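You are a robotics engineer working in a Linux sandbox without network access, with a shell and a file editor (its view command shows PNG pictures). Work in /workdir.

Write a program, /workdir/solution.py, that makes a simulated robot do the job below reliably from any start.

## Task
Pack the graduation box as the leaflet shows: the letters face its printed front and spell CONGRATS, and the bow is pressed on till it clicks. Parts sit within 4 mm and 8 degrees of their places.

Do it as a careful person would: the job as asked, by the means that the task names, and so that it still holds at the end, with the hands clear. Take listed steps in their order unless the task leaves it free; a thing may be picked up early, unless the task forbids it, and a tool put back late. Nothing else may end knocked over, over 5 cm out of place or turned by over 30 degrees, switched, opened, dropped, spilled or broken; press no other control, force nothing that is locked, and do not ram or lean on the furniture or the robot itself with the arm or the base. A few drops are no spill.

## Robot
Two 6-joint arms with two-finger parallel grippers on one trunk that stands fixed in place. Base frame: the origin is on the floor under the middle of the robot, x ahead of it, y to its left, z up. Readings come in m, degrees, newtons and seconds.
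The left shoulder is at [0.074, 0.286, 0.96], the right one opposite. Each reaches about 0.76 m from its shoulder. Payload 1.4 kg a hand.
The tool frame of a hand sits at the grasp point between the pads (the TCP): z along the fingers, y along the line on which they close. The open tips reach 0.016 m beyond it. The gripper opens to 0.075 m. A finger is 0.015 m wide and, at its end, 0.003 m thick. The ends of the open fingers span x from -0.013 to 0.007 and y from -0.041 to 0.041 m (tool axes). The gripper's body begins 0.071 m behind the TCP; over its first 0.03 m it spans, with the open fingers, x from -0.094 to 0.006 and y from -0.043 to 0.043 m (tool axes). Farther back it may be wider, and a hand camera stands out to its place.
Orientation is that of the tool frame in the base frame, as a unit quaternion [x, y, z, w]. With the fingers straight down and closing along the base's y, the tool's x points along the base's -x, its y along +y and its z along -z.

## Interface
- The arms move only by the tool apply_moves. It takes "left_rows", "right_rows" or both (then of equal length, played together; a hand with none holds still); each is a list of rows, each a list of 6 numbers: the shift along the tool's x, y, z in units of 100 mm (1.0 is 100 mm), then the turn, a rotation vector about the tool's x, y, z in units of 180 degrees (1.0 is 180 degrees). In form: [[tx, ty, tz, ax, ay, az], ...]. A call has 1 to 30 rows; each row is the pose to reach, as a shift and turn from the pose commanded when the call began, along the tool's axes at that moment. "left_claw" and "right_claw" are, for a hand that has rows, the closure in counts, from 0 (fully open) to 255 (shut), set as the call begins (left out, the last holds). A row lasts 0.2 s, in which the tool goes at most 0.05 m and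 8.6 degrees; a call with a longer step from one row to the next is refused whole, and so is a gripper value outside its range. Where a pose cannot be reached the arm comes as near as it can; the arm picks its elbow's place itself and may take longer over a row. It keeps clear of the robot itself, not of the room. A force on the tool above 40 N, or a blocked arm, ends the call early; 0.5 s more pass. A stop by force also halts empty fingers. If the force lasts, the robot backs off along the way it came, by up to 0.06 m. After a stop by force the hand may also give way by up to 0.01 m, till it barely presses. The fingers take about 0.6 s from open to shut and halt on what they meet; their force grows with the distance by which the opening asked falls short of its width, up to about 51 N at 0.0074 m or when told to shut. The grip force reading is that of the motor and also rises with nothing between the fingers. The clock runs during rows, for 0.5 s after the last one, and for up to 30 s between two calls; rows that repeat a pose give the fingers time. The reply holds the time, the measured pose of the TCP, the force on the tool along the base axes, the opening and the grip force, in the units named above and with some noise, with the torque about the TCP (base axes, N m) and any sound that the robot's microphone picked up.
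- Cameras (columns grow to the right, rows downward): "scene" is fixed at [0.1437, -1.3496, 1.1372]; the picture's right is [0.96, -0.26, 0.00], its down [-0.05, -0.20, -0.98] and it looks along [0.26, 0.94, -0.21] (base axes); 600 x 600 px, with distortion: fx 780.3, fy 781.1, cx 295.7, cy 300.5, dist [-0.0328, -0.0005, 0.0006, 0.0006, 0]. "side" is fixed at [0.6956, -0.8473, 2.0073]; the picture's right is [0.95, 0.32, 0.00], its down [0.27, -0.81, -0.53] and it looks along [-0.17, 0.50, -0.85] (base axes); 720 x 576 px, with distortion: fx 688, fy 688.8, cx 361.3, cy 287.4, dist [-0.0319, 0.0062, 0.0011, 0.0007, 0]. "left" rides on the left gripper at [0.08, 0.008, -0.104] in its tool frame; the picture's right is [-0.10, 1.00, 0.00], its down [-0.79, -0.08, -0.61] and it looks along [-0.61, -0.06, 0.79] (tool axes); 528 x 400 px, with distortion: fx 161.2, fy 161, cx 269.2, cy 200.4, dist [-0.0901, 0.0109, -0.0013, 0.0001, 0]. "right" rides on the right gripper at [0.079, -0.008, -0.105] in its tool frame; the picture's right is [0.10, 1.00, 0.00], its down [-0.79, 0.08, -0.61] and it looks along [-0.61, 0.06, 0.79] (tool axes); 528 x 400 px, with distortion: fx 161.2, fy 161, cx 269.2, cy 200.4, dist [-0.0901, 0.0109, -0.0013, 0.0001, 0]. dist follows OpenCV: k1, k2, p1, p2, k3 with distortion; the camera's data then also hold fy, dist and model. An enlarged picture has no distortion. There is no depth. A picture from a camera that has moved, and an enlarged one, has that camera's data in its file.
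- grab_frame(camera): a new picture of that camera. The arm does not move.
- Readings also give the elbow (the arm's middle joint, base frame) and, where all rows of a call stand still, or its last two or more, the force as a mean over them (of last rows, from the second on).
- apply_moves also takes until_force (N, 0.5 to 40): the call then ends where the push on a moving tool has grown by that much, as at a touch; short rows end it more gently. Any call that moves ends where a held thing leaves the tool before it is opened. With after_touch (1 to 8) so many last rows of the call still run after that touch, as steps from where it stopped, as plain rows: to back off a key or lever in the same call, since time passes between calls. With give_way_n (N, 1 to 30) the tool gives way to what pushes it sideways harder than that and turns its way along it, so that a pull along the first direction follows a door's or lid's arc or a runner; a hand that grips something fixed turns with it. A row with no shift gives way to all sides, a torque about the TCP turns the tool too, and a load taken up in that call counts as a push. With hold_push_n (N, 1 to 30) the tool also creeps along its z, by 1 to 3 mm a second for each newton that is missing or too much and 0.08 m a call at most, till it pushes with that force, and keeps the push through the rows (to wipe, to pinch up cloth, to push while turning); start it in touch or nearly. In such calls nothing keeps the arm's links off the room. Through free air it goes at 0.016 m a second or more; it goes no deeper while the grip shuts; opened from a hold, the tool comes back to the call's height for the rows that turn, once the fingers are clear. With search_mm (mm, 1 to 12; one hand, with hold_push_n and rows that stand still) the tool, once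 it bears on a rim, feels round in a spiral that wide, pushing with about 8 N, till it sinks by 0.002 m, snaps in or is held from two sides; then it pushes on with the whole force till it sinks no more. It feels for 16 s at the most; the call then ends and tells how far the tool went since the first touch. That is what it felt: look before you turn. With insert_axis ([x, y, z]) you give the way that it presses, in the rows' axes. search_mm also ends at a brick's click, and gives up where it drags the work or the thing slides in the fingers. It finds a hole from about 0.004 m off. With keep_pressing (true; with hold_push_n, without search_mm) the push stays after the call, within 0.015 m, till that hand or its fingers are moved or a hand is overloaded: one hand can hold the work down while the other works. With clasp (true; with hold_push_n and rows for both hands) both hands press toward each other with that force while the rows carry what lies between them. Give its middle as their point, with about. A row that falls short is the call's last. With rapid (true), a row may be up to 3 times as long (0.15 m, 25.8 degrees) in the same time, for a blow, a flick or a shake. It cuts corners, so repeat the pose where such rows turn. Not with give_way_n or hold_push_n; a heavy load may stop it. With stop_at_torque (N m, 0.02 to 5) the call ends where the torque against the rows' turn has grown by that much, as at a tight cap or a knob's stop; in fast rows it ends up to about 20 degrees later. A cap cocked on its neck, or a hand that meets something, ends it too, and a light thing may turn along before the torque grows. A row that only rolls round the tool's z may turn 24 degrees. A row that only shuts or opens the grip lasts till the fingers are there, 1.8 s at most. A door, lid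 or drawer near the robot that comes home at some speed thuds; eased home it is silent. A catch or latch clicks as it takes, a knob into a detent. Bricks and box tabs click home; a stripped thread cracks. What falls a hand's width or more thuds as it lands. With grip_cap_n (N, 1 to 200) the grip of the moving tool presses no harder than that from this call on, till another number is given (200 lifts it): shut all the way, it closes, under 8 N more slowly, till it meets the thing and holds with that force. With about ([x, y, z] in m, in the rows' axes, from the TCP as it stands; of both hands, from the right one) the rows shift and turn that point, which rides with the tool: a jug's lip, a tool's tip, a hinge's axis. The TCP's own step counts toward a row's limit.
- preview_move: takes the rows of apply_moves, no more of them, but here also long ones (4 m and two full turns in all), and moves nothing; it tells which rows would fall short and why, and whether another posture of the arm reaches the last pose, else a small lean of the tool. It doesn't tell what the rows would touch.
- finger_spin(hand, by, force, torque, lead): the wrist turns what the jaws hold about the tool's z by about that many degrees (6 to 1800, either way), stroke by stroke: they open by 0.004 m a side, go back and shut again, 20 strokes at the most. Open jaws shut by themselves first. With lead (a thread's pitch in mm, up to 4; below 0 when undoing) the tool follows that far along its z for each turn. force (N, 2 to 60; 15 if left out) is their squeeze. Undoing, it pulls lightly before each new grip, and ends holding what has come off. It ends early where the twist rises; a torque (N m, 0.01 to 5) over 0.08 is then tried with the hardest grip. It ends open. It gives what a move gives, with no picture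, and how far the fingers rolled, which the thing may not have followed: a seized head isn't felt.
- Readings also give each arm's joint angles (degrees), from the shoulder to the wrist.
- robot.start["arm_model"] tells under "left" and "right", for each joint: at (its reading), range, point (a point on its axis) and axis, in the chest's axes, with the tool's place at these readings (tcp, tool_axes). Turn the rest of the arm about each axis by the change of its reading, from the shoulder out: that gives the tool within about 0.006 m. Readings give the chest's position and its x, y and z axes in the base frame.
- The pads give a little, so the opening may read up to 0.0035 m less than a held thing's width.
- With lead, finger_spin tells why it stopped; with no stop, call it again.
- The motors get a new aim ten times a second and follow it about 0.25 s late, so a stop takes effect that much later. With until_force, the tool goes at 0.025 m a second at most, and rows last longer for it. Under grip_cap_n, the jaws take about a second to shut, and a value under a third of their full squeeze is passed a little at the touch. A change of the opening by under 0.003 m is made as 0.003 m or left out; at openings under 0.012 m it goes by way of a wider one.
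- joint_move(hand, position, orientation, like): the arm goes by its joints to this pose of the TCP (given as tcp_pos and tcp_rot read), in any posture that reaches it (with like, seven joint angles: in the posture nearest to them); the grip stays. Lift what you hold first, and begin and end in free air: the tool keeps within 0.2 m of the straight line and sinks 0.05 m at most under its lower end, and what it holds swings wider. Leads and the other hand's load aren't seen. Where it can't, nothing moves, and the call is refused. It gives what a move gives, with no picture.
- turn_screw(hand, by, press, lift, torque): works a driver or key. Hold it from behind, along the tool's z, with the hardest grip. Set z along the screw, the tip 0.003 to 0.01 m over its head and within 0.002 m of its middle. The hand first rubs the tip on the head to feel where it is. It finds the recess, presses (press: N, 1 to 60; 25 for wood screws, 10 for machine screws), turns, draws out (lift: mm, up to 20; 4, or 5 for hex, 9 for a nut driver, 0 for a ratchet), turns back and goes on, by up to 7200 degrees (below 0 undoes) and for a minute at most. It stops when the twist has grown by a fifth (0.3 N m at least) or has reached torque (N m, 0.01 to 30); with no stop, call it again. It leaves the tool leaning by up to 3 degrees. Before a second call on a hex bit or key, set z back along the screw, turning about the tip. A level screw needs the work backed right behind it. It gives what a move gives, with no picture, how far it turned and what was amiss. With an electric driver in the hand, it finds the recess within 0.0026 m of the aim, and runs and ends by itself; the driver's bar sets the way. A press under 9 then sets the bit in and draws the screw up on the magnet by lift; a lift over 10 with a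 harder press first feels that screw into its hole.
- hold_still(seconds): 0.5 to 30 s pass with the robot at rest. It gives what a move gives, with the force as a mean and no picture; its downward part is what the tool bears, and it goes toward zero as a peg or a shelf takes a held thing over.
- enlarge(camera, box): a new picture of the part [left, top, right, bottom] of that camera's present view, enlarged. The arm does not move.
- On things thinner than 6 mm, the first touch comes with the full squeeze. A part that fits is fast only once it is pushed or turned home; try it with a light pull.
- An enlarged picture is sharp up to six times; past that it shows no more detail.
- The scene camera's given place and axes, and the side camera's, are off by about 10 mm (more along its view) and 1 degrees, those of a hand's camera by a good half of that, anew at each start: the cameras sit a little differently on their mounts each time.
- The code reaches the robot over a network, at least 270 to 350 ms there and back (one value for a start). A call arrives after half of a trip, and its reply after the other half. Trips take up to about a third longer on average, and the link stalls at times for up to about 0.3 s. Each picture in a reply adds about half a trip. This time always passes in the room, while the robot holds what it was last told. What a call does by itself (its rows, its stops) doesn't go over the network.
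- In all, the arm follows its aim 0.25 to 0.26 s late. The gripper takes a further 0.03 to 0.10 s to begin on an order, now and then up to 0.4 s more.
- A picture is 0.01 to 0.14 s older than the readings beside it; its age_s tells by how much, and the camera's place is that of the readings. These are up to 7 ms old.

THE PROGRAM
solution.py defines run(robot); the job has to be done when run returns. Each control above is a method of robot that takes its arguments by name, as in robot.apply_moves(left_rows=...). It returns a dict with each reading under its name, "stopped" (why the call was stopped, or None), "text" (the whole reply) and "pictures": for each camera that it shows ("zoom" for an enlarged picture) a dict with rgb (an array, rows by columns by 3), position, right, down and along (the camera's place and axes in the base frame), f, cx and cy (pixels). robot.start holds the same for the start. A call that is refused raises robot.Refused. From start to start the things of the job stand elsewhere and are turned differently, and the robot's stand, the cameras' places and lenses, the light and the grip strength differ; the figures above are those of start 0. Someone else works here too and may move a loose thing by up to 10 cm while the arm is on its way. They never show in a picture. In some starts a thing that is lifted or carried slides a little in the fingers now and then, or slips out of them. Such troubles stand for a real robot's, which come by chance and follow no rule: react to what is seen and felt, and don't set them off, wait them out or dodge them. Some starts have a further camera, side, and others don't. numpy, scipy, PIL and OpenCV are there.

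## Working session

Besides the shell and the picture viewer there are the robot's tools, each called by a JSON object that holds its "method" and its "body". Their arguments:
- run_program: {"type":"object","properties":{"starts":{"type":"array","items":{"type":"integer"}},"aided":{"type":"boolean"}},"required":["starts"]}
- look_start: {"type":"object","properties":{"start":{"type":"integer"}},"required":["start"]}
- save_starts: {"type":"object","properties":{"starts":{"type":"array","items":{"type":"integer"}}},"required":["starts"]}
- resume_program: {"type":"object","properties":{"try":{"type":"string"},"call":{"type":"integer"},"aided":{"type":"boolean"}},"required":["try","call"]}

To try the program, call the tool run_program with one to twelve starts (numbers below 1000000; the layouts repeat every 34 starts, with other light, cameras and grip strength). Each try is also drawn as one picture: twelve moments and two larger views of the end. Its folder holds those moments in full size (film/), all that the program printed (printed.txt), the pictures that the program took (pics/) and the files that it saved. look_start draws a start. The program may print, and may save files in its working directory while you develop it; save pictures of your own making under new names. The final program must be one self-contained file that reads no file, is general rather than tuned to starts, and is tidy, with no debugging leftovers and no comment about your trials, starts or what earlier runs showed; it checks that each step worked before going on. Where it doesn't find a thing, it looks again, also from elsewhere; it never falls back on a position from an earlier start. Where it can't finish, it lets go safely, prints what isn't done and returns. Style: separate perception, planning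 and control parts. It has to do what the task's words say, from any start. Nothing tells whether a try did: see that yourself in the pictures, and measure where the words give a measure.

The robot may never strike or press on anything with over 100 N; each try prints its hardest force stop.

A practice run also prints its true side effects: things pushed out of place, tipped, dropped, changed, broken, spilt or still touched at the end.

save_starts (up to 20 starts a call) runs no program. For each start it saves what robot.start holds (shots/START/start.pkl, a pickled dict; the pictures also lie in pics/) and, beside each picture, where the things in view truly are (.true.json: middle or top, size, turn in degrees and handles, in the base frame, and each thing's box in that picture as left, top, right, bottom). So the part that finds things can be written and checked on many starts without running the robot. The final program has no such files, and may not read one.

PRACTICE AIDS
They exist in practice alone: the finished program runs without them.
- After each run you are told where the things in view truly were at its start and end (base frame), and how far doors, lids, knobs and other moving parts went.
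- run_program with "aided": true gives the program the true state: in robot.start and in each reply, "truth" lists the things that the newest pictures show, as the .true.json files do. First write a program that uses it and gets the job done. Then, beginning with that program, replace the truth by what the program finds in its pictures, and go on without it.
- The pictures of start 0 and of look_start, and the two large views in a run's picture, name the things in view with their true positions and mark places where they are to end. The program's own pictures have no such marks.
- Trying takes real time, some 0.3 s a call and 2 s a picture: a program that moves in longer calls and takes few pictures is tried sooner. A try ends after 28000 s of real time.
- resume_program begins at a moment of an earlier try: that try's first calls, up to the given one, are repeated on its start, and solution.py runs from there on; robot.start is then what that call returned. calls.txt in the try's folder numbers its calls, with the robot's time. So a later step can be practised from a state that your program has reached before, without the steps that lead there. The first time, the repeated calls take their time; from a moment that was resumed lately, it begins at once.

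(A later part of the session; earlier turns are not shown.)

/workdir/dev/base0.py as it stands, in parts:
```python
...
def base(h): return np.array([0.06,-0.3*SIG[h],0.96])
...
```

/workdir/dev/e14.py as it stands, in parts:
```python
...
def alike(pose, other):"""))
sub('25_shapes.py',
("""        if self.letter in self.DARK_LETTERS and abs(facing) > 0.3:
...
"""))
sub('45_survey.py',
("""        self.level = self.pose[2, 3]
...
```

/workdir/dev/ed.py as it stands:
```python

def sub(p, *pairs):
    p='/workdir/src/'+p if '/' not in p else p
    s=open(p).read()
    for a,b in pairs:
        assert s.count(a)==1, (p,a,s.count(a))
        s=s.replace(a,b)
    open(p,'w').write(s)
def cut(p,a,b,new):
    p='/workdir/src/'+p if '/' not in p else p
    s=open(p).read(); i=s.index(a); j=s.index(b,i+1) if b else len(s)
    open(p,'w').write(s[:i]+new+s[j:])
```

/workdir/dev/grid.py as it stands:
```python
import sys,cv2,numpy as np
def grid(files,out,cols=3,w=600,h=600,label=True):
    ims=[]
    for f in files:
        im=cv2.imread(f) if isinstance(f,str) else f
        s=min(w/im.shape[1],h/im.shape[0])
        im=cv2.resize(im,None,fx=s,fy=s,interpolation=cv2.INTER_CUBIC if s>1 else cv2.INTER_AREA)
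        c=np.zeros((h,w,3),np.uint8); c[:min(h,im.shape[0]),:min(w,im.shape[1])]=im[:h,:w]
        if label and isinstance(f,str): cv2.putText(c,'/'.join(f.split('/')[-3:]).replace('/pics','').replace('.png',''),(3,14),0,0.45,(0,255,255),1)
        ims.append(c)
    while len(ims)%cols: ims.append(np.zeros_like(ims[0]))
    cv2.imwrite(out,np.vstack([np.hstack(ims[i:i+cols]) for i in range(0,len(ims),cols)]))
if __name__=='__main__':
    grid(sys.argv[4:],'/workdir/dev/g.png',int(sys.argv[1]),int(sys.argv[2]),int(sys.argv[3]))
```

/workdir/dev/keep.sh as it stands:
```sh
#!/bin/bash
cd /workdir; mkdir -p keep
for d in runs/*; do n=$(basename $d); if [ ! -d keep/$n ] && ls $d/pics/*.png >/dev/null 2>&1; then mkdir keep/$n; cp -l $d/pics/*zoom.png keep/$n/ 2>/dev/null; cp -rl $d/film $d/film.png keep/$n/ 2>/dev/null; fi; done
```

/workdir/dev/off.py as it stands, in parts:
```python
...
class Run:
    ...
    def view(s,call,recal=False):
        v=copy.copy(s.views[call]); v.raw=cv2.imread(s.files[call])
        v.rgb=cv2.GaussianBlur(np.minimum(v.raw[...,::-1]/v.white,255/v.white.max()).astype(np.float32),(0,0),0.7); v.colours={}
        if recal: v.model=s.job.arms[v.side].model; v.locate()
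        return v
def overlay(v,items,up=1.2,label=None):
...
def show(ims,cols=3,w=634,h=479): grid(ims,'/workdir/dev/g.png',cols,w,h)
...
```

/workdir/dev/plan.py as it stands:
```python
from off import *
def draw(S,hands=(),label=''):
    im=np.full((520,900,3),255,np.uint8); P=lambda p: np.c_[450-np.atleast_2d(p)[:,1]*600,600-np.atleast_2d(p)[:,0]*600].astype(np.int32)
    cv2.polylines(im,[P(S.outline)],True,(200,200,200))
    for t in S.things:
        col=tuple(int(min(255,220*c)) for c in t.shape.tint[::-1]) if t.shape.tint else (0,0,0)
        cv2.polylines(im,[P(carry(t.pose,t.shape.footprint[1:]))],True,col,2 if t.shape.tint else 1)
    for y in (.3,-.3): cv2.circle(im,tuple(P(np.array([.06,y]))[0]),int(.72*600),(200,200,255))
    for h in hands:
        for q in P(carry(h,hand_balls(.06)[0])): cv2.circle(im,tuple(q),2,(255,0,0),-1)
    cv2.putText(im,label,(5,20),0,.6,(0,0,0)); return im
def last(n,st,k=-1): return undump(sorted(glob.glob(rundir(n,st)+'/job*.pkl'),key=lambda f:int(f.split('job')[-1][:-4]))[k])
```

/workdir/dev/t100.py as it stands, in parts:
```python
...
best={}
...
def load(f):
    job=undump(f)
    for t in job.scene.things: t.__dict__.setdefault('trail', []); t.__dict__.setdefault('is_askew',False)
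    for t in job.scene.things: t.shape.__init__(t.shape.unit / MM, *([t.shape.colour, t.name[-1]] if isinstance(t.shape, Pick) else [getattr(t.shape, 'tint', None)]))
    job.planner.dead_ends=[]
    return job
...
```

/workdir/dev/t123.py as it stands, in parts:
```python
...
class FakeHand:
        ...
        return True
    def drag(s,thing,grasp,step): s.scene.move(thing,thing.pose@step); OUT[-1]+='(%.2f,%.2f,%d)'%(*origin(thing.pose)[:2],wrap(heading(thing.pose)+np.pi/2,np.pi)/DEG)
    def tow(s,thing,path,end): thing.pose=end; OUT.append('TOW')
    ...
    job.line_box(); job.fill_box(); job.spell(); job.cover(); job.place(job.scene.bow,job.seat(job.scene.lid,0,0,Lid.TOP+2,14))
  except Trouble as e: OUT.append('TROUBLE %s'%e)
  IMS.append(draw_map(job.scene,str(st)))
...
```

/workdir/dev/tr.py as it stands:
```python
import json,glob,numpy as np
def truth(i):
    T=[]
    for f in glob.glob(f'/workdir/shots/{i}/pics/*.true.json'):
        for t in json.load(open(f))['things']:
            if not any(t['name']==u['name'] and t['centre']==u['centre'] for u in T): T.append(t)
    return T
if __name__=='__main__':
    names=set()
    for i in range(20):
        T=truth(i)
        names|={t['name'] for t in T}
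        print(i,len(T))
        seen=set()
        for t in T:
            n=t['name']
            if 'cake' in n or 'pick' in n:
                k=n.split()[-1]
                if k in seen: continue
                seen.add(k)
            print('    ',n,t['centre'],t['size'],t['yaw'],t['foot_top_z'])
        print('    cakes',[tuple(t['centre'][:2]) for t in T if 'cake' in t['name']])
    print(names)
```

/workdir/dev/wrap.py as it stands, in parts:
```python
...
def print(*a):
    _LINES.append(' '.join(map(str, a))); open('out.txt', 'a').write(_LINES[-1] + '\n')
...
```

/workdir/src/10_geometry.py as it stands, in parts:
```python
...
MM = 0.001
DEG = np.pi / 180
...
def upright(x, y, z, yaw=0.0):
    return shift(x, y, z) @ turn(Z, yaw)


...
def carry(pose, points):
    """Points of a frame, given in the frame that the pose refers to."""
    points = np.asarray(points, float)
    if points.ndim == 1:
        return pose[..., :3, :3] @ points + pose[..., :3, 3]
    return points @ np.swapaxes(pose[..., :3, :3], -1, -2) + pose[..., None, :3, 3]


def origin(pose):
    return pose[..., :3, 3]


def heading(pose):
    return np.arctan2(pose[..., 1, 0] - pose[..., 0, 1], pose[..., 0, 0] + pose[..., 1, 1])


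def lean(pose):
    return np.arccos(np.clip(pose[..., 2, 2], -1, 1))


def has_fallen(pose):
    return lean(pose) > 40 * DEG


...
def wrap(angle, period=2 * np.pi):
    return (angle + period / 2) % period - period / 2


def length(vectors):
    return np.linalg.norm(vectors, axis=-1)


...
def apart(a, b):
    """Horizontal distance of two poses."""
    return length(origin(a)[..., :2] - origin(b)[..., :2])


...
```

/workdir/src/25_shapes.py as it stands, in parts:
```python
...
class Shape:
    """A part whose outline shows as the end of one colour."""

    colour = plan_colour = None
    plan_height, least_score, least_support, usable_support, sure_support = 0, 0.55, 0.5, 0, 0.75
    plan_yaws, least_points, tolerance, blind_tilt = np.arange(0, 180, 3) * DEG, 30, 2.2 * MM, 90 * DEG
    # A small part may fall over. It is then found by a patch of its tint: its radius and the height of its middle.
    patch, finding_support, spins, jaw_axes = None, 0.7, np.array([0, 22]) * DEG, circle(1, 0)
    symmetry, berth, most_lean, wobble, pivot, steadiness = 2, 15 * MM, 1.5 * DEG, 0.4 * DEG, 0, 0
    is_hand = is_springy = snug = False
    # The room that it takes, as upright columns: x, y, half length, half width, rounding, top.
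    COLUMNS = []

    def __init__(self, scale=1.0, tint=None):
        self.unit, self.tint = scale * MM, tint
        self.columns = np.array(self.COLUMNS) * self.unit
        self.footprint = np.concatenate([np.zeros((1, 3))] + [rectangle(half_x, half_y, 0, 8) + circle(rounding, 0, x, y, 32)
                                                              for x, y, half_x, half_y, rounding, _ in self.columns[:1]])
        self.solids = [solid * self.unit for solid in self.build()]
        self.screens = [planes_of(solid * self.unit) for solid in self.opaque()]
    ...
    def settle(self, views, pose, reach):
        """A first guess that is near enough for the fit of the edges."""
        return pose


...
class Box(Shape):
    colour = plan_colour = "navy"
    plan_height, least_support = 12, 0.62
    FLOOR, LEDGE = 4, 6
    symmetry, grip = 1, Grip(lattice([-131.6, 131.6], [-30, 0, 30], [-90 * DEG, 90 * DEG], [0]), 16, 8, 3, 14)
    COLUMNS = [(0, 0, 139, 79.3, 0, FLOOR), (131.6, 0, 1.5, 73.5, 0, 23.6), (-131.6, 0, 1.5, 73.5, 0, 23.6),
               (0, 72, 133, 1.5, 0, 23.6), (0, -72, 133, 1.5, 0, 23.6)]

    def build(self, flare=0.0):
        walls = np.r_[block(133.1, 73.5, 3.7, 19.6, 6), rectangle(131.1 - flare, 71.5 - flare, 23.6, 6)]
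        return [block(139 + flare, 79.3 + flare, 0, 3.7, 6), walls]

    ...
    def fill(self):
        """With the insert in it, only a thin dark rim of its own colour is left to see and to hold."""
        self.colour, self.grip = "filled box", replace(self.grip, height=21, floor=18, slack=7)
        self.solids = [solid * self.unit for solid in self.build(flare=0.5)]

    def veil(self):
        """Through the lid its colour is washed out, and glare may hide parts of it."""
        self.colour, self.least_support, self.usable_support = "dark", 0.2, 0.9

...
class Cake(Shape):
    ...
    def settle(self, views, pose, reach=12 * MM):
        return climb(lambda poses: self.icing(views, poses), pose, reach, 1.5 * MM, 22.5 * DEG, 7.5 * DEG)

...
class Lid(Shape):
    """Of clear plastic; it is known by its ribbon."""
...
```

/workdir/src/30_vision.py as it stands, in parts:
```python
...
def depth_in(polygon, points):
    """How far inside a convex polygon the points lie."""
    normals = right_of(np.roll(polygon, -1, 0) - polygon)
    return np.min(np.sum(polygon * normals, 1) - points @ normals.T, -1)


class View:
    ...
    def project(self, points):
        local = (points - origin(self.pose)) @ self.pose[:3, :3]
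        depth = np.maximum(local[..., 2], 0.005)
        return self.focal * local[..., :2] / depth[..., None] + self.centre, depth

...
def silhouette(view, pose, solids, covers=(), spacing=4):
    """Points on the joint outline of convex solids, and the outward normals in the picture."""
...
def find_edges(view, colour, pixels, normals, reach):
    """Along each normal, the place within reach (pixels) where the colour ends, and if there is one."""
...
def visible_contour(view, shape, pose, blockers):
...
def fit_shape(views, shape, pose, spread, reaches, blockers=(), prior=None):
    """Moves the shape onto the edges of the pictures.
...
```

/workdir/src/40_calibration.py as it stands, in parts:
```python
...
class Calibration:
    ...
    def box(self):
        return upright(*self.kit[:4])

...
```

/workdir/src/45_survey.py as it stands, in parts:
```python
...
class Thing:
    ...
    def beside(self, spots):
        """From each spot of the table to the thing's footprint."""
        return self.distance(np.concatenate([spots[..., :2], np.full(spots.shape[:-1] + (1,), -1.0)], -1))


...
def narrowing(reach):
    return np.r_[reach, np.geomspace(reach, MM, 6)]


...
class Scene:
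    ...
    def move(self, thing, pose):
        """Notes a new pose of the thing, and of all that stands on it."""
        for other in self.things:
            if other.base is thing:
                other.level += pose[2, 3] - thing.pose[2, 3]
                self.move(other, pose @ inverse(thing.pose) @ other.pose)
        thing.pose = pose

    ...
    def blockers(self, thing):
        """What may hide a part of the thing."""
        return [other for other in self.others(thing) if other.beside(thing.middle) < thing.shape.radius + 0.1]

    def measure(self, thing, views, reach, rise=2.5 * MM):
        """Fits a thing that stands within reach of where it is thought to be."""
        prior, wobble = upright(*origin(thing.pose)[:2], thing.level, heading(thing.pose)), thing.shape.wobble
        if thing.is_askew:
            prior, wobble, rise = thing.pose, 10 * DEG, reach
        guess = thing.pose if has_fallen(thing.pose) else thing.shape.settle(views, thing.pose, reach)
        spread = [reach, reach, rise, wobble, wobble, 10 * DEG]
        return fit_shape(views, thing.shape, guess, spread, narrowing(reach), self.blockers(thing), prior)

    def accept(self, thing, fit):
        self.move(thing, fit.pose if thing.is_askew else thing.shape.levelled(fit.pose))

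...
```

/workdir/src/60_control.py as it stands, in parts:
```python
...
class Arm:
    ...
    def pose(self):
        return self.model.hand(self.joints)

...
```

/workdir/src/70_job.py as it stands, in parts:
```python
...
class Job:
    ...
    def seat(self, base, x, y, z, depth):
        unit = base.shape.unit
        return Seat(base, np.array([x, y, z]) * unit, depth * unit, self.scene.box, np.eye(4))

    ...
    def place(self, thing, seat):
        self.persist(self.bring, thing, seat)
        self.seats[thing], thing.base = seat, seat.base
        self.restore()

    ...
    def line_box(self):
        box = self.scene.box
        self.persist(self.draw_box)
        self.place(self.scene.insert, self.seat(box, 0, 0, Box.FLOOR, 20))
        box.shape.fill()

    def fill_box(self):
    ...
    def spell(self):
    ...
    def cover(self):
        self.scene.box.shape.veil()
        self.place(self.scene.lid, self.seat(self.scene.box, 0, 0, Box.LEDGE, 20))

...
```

View /workdir/dev/g.png

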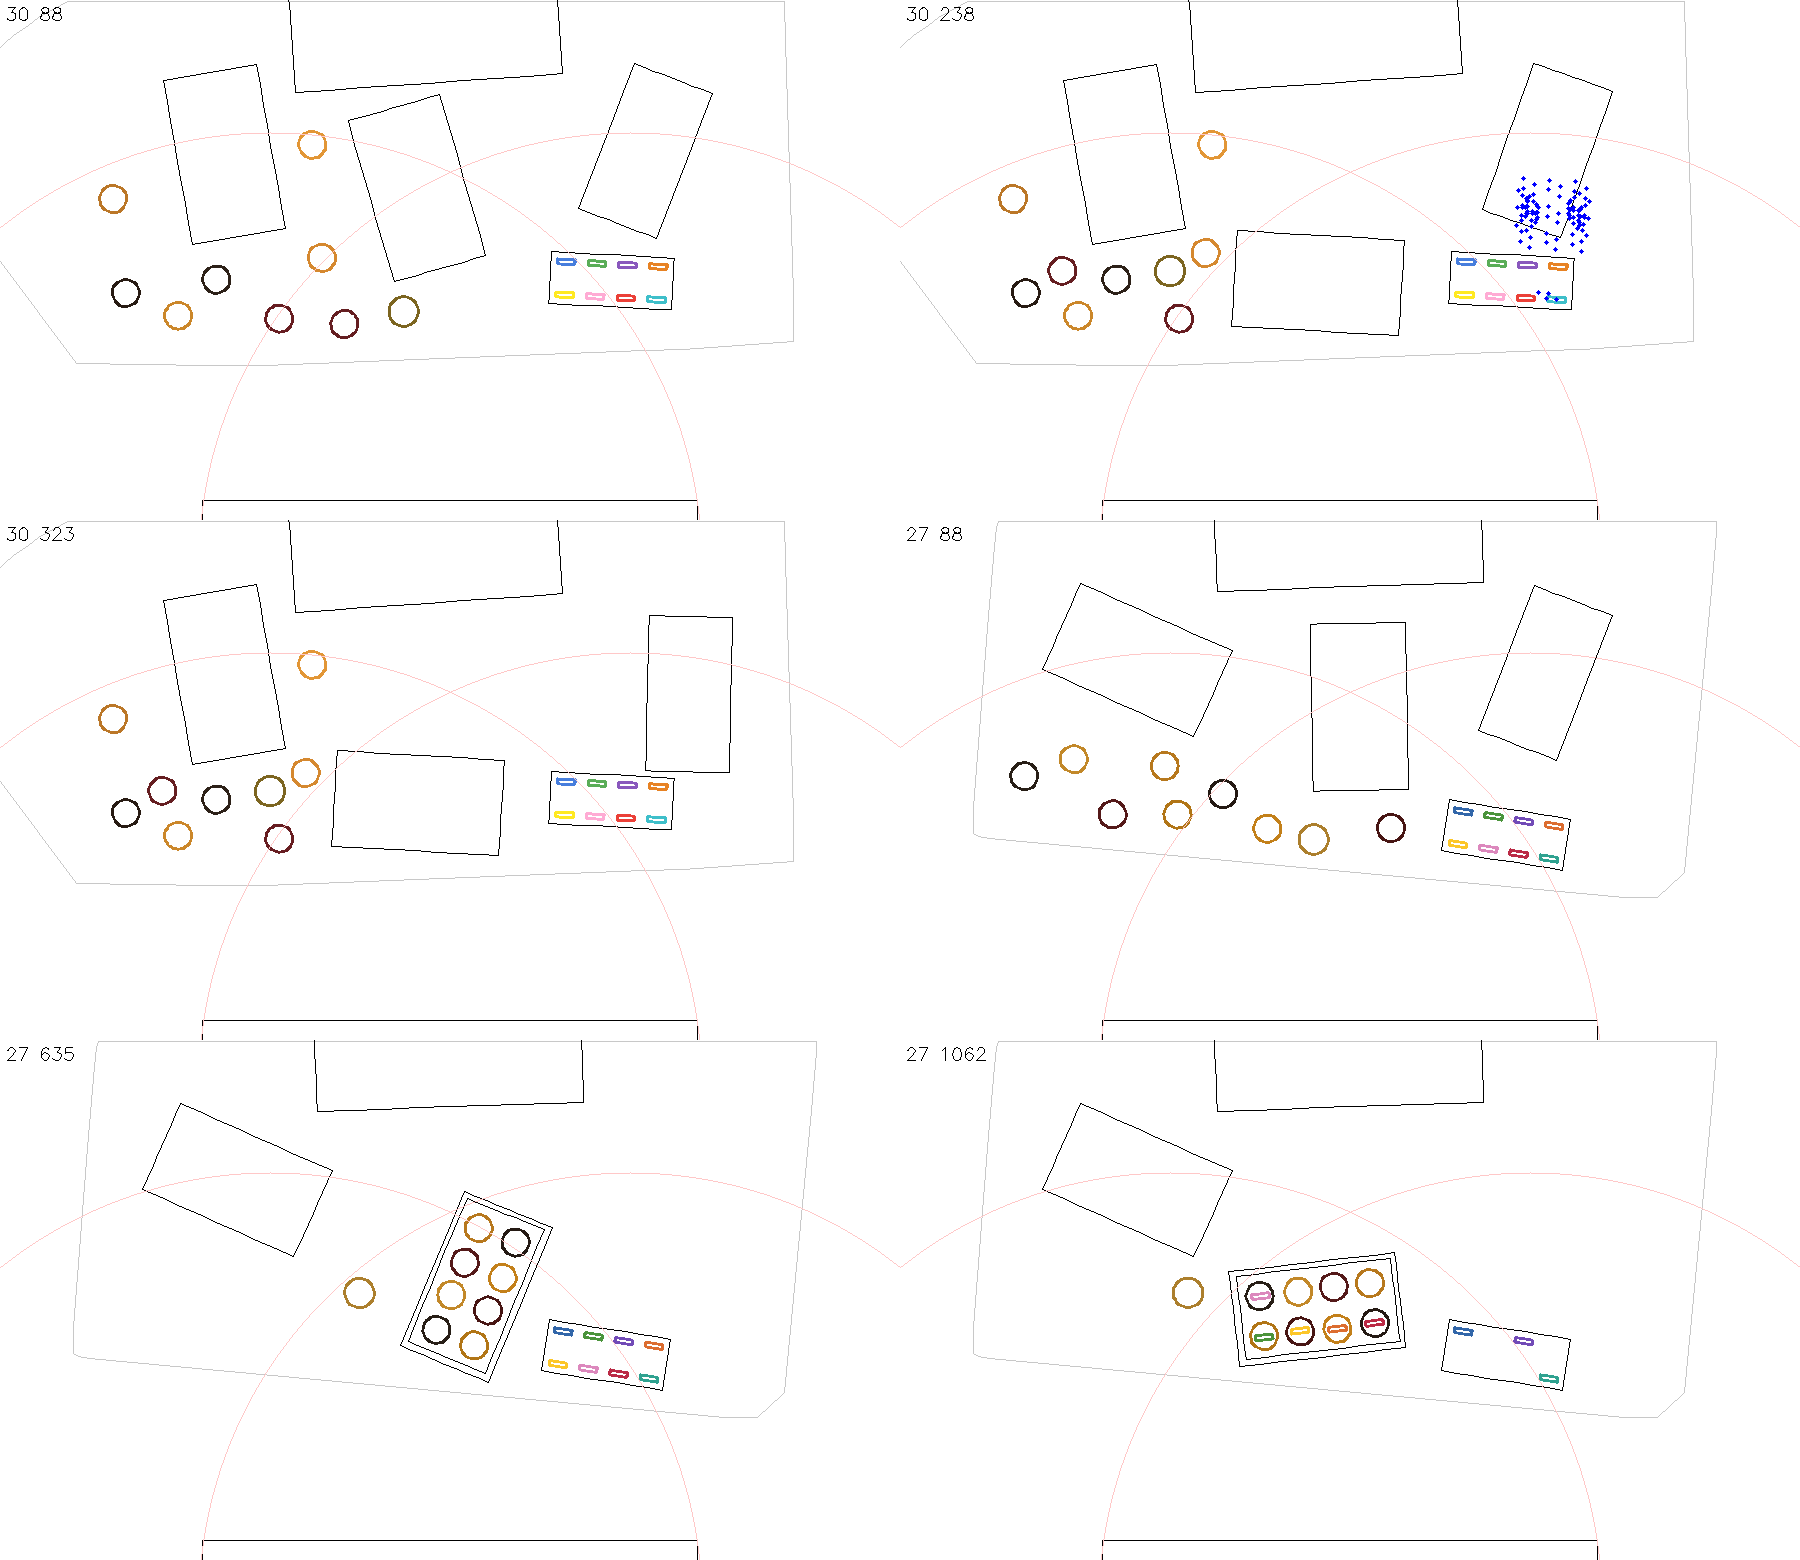

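```bash
cd /workdir/dev; cat > dry.py <<'E'
# kinematic dry run of the whole job on all known layouts: dry.py [layouts]
from t100 import *
from plan import draw
import off
OUT=[]
class FakeHand:
    def __init__(s,job,side): s.job=job; s.scene=job.scene; s.side=side; s.load=None; s.arm=job.arms[side]
    def park(s): pass
    def rise(s): pass
    def take(s,thing,grasp): s.load=thing; thing.base=None; s.grasp=grasp
    def put(s,seat):
        t=s.load; s.load=None; d=apart(t.pose,seat.pose); s.scene.move(t,seat.pose); t.level=seat.pose[2,3]; t.base=seat.base if seat.base.shape else None
        if not t.base: OUT[-1]+='>t%d/%d'%(d*100,depth_in(s.scene.outline,origin(t.pose)[:2])*100)
        return True
    def drag(s,thing,grasp,step): s.scene.move(thing,thing.pose@step); OUT[-1]+='(%.2f,%.2f,%d)'%(*origin(thing.pose)[:2],wrap(heading(thing.pose)+np.pi/2)/DEG)
    def tow(s,thing,path,end): thing.pose=end; OUT.append('TOW%d'%len(path))
def note2(kind,thing,a,b):
    if kind=='move':
        t=(np.pi-lean(a.grasp))/DEG; nm=thing.name[-1] if 'pick' in thing.name else thing.name[:1] if 'cake' in thing.name else thing.name[:3]
        OUT.append(nm+("'" if (a.side=='left')==('pick' in thing.name) else '')+('%d/%.0f'%(round(t),a.cost) if t>33 or a.cost>10 else ''))
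off.note=note2
IMS=[]
for st,f in sorted(best.items()):
  if len(sys.argv)>1 and str(st) not in sys.argv[1:]: continue
  job=load(f); OUT.clear(); t0=time.time(); job.__dict__.update(seats={},cakes=[],destination=None,active=None)
  job.hands={s:FakeHand(job,s) for s in job.arms}; job.straighten_letters=lambda:True
  for t in job.scene.things: t.false_alarms=0
  IMS.append(draw(job.scene,(),str(st)))
  try:
    job.line_box(); job.fill_box(); job.spell(); job.cover(); job.place(job.scene.bow,job.seat(job.scene.lid,0,0,Lid.TOP+2,14))
  except Trouble as e: OUT.append('TROUBLE %s'%e)
  IMS.append(draw(job.scene,(),str(st)))
  print(st,'<>'[int(abs(wrap(heading(job.scene.box.pose)+np.pi/2))>np.pi/2)],*[o for o in OUT if len(o)>3 or "'" in o and o[0]!='i'],'%.0fs'%(time.time()-t0),flush=True)
if len(IMS)<9: show(IMS,2,900,520)
E
cat > dry.sh <<'E'
#!/bin/bash
export OMP_NUM_THREADS=1 OPENBLAS_NUM_THREADS=1
python3 dry.py $(seq 0 2 33) > d0.txt 2>&1 & python3 dry.py $(seq 1 2 33) > d1.txt 2>&1; wait; cat d0.txt d1.txt | sort -n
E
chmod +x dry.sh; ./dry.sh
```

```text
0 < r>t18/16 box'(0.48,-0.02,29) ins'44/9 l' l40/3 l40/3 l44/6 c' bow' 22s
1 < l>t14/15 bow>t35/21 box'(0.42,-0.01,23) ins' r40/4 lid52/8>t19/27 18s
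2 > l>t10/13 box'(0.47,-0.00,-172) TOW9 ins' l36/2 lid54/9>t22/14 bow' 22s
3 < r>t21/16 bow'>t13/20 box'(0.44,-0.02,16) ins'48/8>t12/22 ins' l36/2 l44/5 c54/8 lid48/7>t20/20 bow' 20s
4 < ins'36/2 c' l'36/2 r' l'40/4 r'40/3 l40/4 c40/4 lid32/13 bow' 13s
5 < r>t6/12 bow>t29/13 box(0.51,0.03,-3) ins'54/12>t15/10 ins'36/3 l36/3 c54/8 C' O36/10 R' lid54/10>t17/13 16s
6 < l>t7/12 l'>t13/15 bow'>t27/21 box'(0.45,-0.06,3) ins' l' l'36/3 lid40/7>t11/19 bow' 22s
7 > c>t26/16 l>t2/14 l'>t30/20 bow'>t32/14 box'(0.50,-0.03,-152) ins' c40/4 l' l'40/3 r36/2 lid24/10 bow' 18s
8 < c>t13/15 l'>t37/22 bow'>t30/22 box'(0.43,-0.08,5) ins'36/4 l' l' bow' 16s
9 < c>t14/18 bow>t26/22 box(0.47,0.10,1) TOW9 ins'36/3 r56/11 C' O' N' R' lid52/7>t16/19 23s
10 < c>t14/16 bow'>t26/26 box'(0.44,-0.03,1) ins'44/11 lid44/6>t14/20 bow' 18s
11 < l>t15/24 l>t29/21 bow>t27/15 box'(0.44,-0.04,34) ins'44/7>t16/27 ins' l36/2 26s
12 < ins' l' r' l' l'40/5 bow' 14s
13 < ins' r' l' l'36/3 bow' 14s
14 < c>t15/16 r>t20/13 bow'>t18/17 box'(0.44,-0.02,9) ins'54/9>t18/17 ins' l36/2 lid62/15>t25/19 bow' 21s
15 < c>t30/16 l>t5/9 bow'>t38/11 box(0.49,-0.05,14) TOW7 ins'36/7 l'40/3 r36/3 l48/4 l54/9 c40/4 bow' 19s
16 < c'>t32/15 l>t35/15 bow'>t25/18 box'(0.42,-0.00,8) ins'36/3 c' bow' 14s
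17 < l>t13/11 bow>t25/23 box'(0.49,-0.00,11) ins' l36/3 l56/16 lid44/7>t16/18 21s
18 > ins' c' l' l48/9 r' l>t25/15 l' c'40/6 lid28/12 bow' 21s
19 < l>t21/16 bow>t40/22 box(0.49,0.05,1) ins'36/4 C' O' R' lid48/6>t18/17 16s
20 < ins' l' r' l' c'52/8 bow' 13s
21 < ins'36/5 l' r36/3 l' l36/4 c' bow' 9s
22 < r>t16/12 l'44/4>t28/16 bow36/5>t48/11 box48/2(0.59,0.02,-13) box'(0.57,0.02,-1) ins'54/12>t14/15 ins'36/4 c36/3 l'44/4 r40/5 l48/7 r40/4 l40/3 c36/4 C28/12 C' O44/16 N36/9 R' box36/3(0.57,0.11,-1) lid62/23>t21/11 bow36/2 18s
23 < l>t18/19 bow>t31/14 box'(0.52,-0.04,14) ins' l40/4 r'40/3 l48/6 TROUBLE the lemon cake is out of reach 15s
24 < r>t22/14 l>t24/14 bow>t44/14 box(0.51,0.07,2) TOW8 ins'36/4 c56/24 C' O' R' lid48/7>t15/14 23s
25 > r>t28/17 l>t15/14 bow>t35/19 box'(0.43,-0.05,-176) ins'36/4 lid36/4>t11/22 21s
26 < l>t20/22 l>t15/21 box'(0.43,-0.05,20) ins' l36/2 r44/5 lid44/7>t15/23 bow' 19s
27 > r'>t14/18 bow>t14/15 box'(0.59,-0.05,-112) ins'54/15>t16/15 ins'36/6 c20/10>t2/8 c'54/7 l'36/4 r' l28/11>t14/9 l'54/7 r44/9 l40/4 c36/3 box'(0.59,-0.08,-136) R44/16 A36/10 lid62/41>t12/19 lid48/29 bow52/5 27s
28 < l>t30/13 bow'>t27/17 box'(0.50,-0.04,-3) TOW9 ins' l' r36/3 l48/4 lid58/18>t19/17 bow' 21s
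29 < bow'>t23/15 box'(0.42,-0.05,25) ins'36/4 l36/2 l'48/6 bow' 16s
30 > bow>t23/15 box(0.59,0.05,129) l>t5/12 box(0.57,0.02,153) r>t13/18 l>t27/15 box(0.53,0.02,177) TOW2 TOW2 TOW2 TOW2 TOW2 TOW2 TOW4 TROUBLE the insert is out of reach 39s
31 < ins'40/10 l' r' l48/5 l40/6 box'(0.47,-0.13,17) lid16/11>t14/22 lid' bow' 17s
32 > l>t12/12 l'>t8/18 bow'>t22/21 box'(0.49,-0.03,-175) ins'54/12>t22/15 ins' l' l40/3 r36/2 lid40/8>t12/18 bow' 17s
33 < c>t6/11 bow>t20/20 box(0.51,0.03,0) ins'56/13>t14/16 ins'36/3 l36/3 r54/16 C' lid54/10>t18/13 19s
```

```bash
cd /workdir/dev; python3 - <<'E'
from ed import *
cut('45_survey.py','    def measure(self','    def accept(','''    def measure(self, thing, views, reach, rise=None):
        """Fits a thing within reach of where it is thought to be. It is that far off only if that fits clearly better."""
        def fit(guess, reach):
            spread = [reach, reach, rise, wobble, wobble, min(reach / shape.radius, 10 * DEG)]
            return fit_shape(views, shape, guess, spread, narrowing(reach), self.blockers(thing), prior)

        shape, prior = thing.shape, upright(*origin(thing.pose)[:2], thing.level, heading(thing.pose))
        prior, wobble, rise = (thing.pose, 10 * DEG, reach) if thing.is_askew else (prior, shape.wobble, rise or shape.rise)
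        far = fit(thing.pose if has_fallen(thing.pose) else shape.settle(views, thing.pose, reach), reach)
        near = far if thing.is_askew else fit(thing.pose, 0.3 * reach)
        return far if far.trust > near.trust + 0.05 else near

'''
)
sub('25_shapes.py',('''    is_hand = is_springy = snug = False
''','''    is_hand = is_springy = snug = False
    rise = 2.5 * MM
'''),('''    plan_height, least_support = 12, 0.62
''','''    plan_height, least_support, rise = 12, 0.62, 0.8 * MM
'''))
E
cat > t160.py <<'E'
# re-fit recorded locate notes with the present measure(); prints large differences
from off import *
from t100 import load
import re,pickle
def refit(n,st,kinds=None,every=1):
    R=Run(n,st); job=load(min(glob.glob(R.d+'/job[0-9]*.pkl'),key=lambda f:int(re.findall(r'job(\d+)',f)[0]))); S=job.scene; u=S.scale*MM; out=[]; prev={}
    for i,x in enumerate(R.notes):
        if x['kind']!='locate': continue
        sh=x['shape']; k=type(sh).__name__; c=x['calls'][0]; first=c-prev.get(x['name'],-99)>8; prev[x['name']]=c
        if kinds and k not in kinds or i%every: continue
        bl=[Thing('',s,p) for s,p in x['blockers']]
        if k=='Box':
            sh=Box(S.scale)
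            if any(isinstance(b.shape,Insert) and apart(b.pose,x['before'])<0.012 for b in bl): sh.fill()
            if not any(y['name'].startswith('pick') for y in R.notes[i:]) and any(y['name'].startswith('pick') for y in R.notes[:i]): sh.veil()
        t=Thing(x['name'],sh,x['before'].copy()); inbox=any(isinstance(b.shape,Box) and b.beside(t.middle)<0 for b in bl)
        t.level=S.table+u*dict(Box=0,Cake=4*inbox,Insert=4*inbox,Lid=6*inbox,Pick=24 if inbox else 5,Bow=86*inbox)[k]
        if lean(t.pose)>3*DEG or abs(t.level-t.pose[2,3])>12*MM: continue
        S.things=bl+[t]; seat=k=='Cake' and inbox and any(y['name'].startswith('pick') for y in R.notes[:i])
        f=S.measure(t,[R.view(c)],5*MM if seat else 14*MM if first else 6*MM,0.3*MM if seat else None)
        out.append((k,n,st,c,x,f,t.level))
    return out
if __name__=='__main__':
    n,st=map(int,sys.argv[1:3])
    for k,n,st,c,x,f,l in refit(n,st,sys.argv[3:]):
        o=x['fit']; d=(origin(f.pose)-origin(o.pose))/MM
        if length(d)>1.5: print(k,c,'old',((origin(o.pose)-origin(x['before']))/MM).round(1),'%.2f/%d'%(o.support,o.points),'new',((origin(f.pose)-origin(x['before']))/MM).round(1),'%.2f/%d'%(f.support,f.points),(origin(f.pose)/MM).round(1))
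E
time python3 t160.py 76 30 Box | head -60
```

```text
Box 518 old [-3.7  1.5 -0.4] 1.00/35 new [-0.9  0.4 -0.3] 1.00/35 [528.2  50.5 747. ]
Box 619 old [16.2  9.2 -4.9] 0.94/71 new [-0.1  1.6  0.5] 0.85/73 [527.7  51.9 746.9]
Box 623 old [-1.9  0.1  3.2] 0.82/17 new [-7.7  0.3  4.6] 0.88/16 [536.2  59.7 746.1]
Box 633 old [-0.3  2.7  1.3] 0.84/31 new [-1.3 -0.2  2.6] 0.71/35 [542.6  59.2 744.1]
Box 638 old [-1.4  0.1  2.4] 0.73/15 new [-7.2  0.5  3.2] 0.73/15 [536.4  62.6 746.1]
Box 697 old [-8.1 -6.2 -1.9] 0.89/112 new [-15.6  -9.8   4.2] 0.90/117 [528.1  52.3 747. ]
Box 701 old [3.8 2.7 0.2] 0.87/67 new [-3.5 -1.6  5.1] 0.70/76 [532.1  54.3 746.1]
Box 706 old [-0.2 -0.4  0. ] 0.73/60 new [-4.3 -2.9  4.7] 0.60/72 [535.   55.8 745.9]
Box 744 old [-3.5 -2.1  0.2] 0.91/137 new [-10.9  -5.7   5.9] 0.90/143 [528.3  52.6 747.1]
Box 748 old [ 3.5  2.2 -0.1] 0.86/64 new [-4.  -1.8  4.8] 0.70/74 [531.7  54.4 746.2]
Box 753 old [ 0.3 -0.5 -0.1] 0.71/62 new [-3.4 -3.   4.5] 0.66/73 [535.8  55.4 745.8]
Box 791 old [-3.6 -1.5 -0.1] 0.93/135 new [-11.2  -5.1   5.6] 0.89/142 [528.3  52.7 746.8]
Box 795 old [2.6 1.7 0. ] 0.82/65 new [-3.6 -1.9  4.9] 0.68/75 [532.3  54.4 746. ]
Box 800 old [0.7 0.  0.1] 0.71/63 new [-11.2  -5.5   5.5] 0.68/73 [527.3  52.5 746.6]
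Box 838 old [-4.4 -3.1 -0.2] 0.84/141 new [-10.4  -6.    5.9] 0.92/139 [528.9  52.1 747.1]
Box 842 old [4.6 3.7 0.3] 0.67/85 new [-4.3 -1.1  5.4] 0.71/78 [530.5  53.9 746.4]
Box 847 old [-0.1 -0.3 -0.5] 0.76/63 new [-3.7 -2.9  4.2] 0.63/76 [535.6  55.7 745.5]
Box 885 old [-3.3 -2.4  0.4] 0.91/138 new [-10.9  -6.    6.2] 0.90/144 [528.4  52.4 746.9]
Box 889 old [2.9 1.9 0.1] 0.85/68 new [-2.9 -1.6  5. ] 0.73/77 [533.1  54.4 746.1]
Box 894 old [-11.3  -5.2   5.1] 0.66/71 new [-3.7 -2.3  4.5] 0.61/71 [535.2  55.6 745.7]
Box 1293 old [ 1.2  0.2 -0.4] 0.91/107 new [-0.4 -0.   0.8] 0.91/110 [527.7  52.5 746.9]
Box 1356 old [ 8.5  5.9 -5.6] 0.93/85 new [0.  1.5 0.6] 0.74/88 [527.5  52.6 747. ]
Box 1367 old [ 5.5  3.2 -2.7] 0.89/62 new [-3.7 -1.7  2.5] 0.76/63 [528.5  53.2 746.5]
Box 1392 old [ 8.1  6.4 -5.9] 0.95/55 new [-1.8  1.2 -0.4] 0.82/62 [528.4  52.7 746.6]
Box 1417 old [ 8.8  6.7 -5.5] 0.87/39 new [-1.4  0.9 -0.5] 0.79/42 [528.8  52.5 746.7]
Box 1423 old [-6.2 -3.1  2.7] 0.42/43 new [-4.3 -2.4  3.2] 0.35/43 [534.8  55.9 744.8]
Box 1442 old [ 7.   6.2 -5.8] 0.95/66 new [-2.4  0.9 -0.3] 0.83/70 [527.9  52.6 746.7]
Box 1448 old [-6.  -5.2  2.6] 0.26/27 new [-9.  -7.6  5.4] 0.32/31 [528.3  50.2 746.6]
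Box 1473 old [ 7.8  6.5 -6.2] 0.96/56 new [-2.   1.1 -0.6] 0.81/62 [528.3  52.7 746.6]
Box 1498 old [ 7.6  6.7 -6.2] 0.97/60 new [-1.9  1.2 -0.7] 0.79/66 [528.3  52.9 746.6]
Box 1504 old [-10.7  -5.5   5.5] 0.74/69 new [-7.  -4.2  4. ] 0.72/65 [530.9  54.1 745.2]
Box 1523 old [ 7.5  6.4 -6.1] 0.96/51 new [-1.9  0.9 -0.9] 0.81/52 [528.7  52.6 746.5]
Box 1554 old [ 9.9  4.6 -4.9] 0.96/67 new [-0.1 -0.5  0.6] 0.75/73 [528.   52.8 746.8]
Box 1572 old [10.5  5.4 -5.5] 0.91/64 new [-0.3  0.1  0.3] 0.80/71 [527.6  53.1 747. ]
Box 1578 old [-8.7  6.2  5.2] 0.56/70 new [-6.2  3.   3.4] 0.56/70 [532.3  61.4 744.5]
Box 1597 old [ 7.4  6.  -5.6] 0.95/64 new [-2.1  0.6 -0.3] 0.79/70 [528.1  52.4 746.9]
Box 1622 old [ 7.6  6.4 -6.3] 0.95/60 new [-1.9  1.1 -0.8] 0.78/65 [528.4  52.7 746.6]
Box 1628 old [-12.1  -6.    6.7] 0.77/73 new [-6.2 -3.7  4. ] 0.71/68 [531.8  54.2 745.1]
Box 1646 old [ 8.   6.3 -6.2] 0.97/63 new [-1.8  1.  -0.8] 0.81/69 [528.5  52.7 746.6]
Box 1664 old [ 9.9  4.7 -5.3] 0.97/62 new [-0.5 -0.4  0.3] 0.80/69 [528.2  52.9 746.6]
Box 1670 old [-9.5 -4.7  5. ] 0.63/76 new [-6.  -3.5  3.4] 0.64/77 [532.5  54.6 744.5]
Box 1720 old [ 6.9  5.9 -6. ] 0.91/96 new [-0.3  2.2  0.1] 0.84/99 [527.9  53.1 746.8]
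Box 1725 old [0.6 0.4 0.1] 0.83/94 new [-5.7 -3.   4.8] 0.77/104 [529.4  53.8 745.5]
Box 1739 old [ 7.6  4.  -5.9] 0.94/89 new [-0.4 -0.  -0.1] 0.83/92 [527.6  52.9 746.8]
Box 1745 old [0.6 0.5 0.2] 0.83/87 new [-6.2 -3.   4.9] 0.81/97 [529.4  53.9 745.9]
Box 1760 old [ 8.   3.8 -5.6] 0.95/91 new [-0.2 -0.4  0.2] 0.83/93 [527.7  52.7 746.8]
Box 1766 old [0.7 0.5 0. ] 0.87/77 new [-7.2 -3.3  5.1] 0.80/88 [528.8  53.6 746. ]
Box 1781 old [ 6.7  3.5 -5.7] 0.74/115 new [-0.9 -0.4  0.1] 0.80/98 [527.5  52.8 746.6]
Box 1787 old [1.4 0.6 0.4] 0.84/85 new [-6.8 -3.2  5.6] 0.77/95 [528.4  53.5 746.4]
Box 1829 old [ 7.6  3.8 -5.9] 0.95/96 new [0.3 0.3 0.3] 0.81/106 [528.   52.5 746.8]
Box 1834 old [0.4 1.1 0.3] 0.81/94 new [-6.1 -2.4  5. ] 0.76/103 [529.2  53.6 745.7]
Box 1840 old [0.3 0.4 0. ] 0.82/88 new [-6.8 -3.3  5.1] 0.77/100 [528.9  53.8 745.9]
Box 1846 old [-0.3 -0.2 -0.1] 0.84/89 new [-6.8 -3.5  4.6] 0.77/97 [529.2  54.  745.6]
Box 1860 old [ 8.2  3.8 -5.8] 0.93/88 new [-0.  -0.3  0.1] 0.81/93 [527.8  52.9 746.7]
Box 1866 old [0.1 0.4 0.1] 0.83/89 new [-6.7 -3.2  4.9] 0.76/100 [529.4  53.9 745.7]
Box 1872 old [-0.2 -0.   0.2] 0.82/91 new [-6.8 -3.4  4.9] 0.78/101 [529.4  54.1 745.8]
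Box 1886 old [ 8.   3.9 -5.7] 0.93/88 new [-0.2 -0.3  0.1] 0.85/91 [527.6  52.9 746.7]
Box 1892 old [0.5 0.4 0.1] 0.84/89 new [-6.4 -3.   4.8] 0.77/98 [529.3  54.1 745.7]
real	0m19.243s
user	0m18.484s
sys	0m0.689s
```

```bash
cd /workdir/dev; cat > t161.py <<'E'
from t160 import *
R=Run(76,30); ims=[]
for k,n,st,c,x,f,l in refit(76,30,['Box']):
    if c in (697,1356):
        v=R.view(c); bl=[Thing('',s,p) for s,p in x['blockers']]; items=[]; sh=Box(x['shape'].unit/MM); sh.fill(); pose=f.pose
        for p,nn,col in visible_contour(v,sh,pose,bl):
            px,d=v.project(carry(pose,p)); e,fo=find_edges(v,col,px,nn,max(2.5,MM*v.focal/d.mean())); fo&=length(e-px)<2*(0.35+v.focal/d*MM/6)
            items+=[(p[fo],pose,(0,255,0)),(p[~fo],pose,(0,0,255))]
        for b in bl:
            if isinstance(b.shape,Cake): items.append((silhouette(v,b.pose,b.shape.solids)[0],b.pose,(255,255,0)))
        ims.append(overlay(v,items,1.8))
show(ims,2,950,720)
E
python3 t161.py
```

```text
(no output)
```

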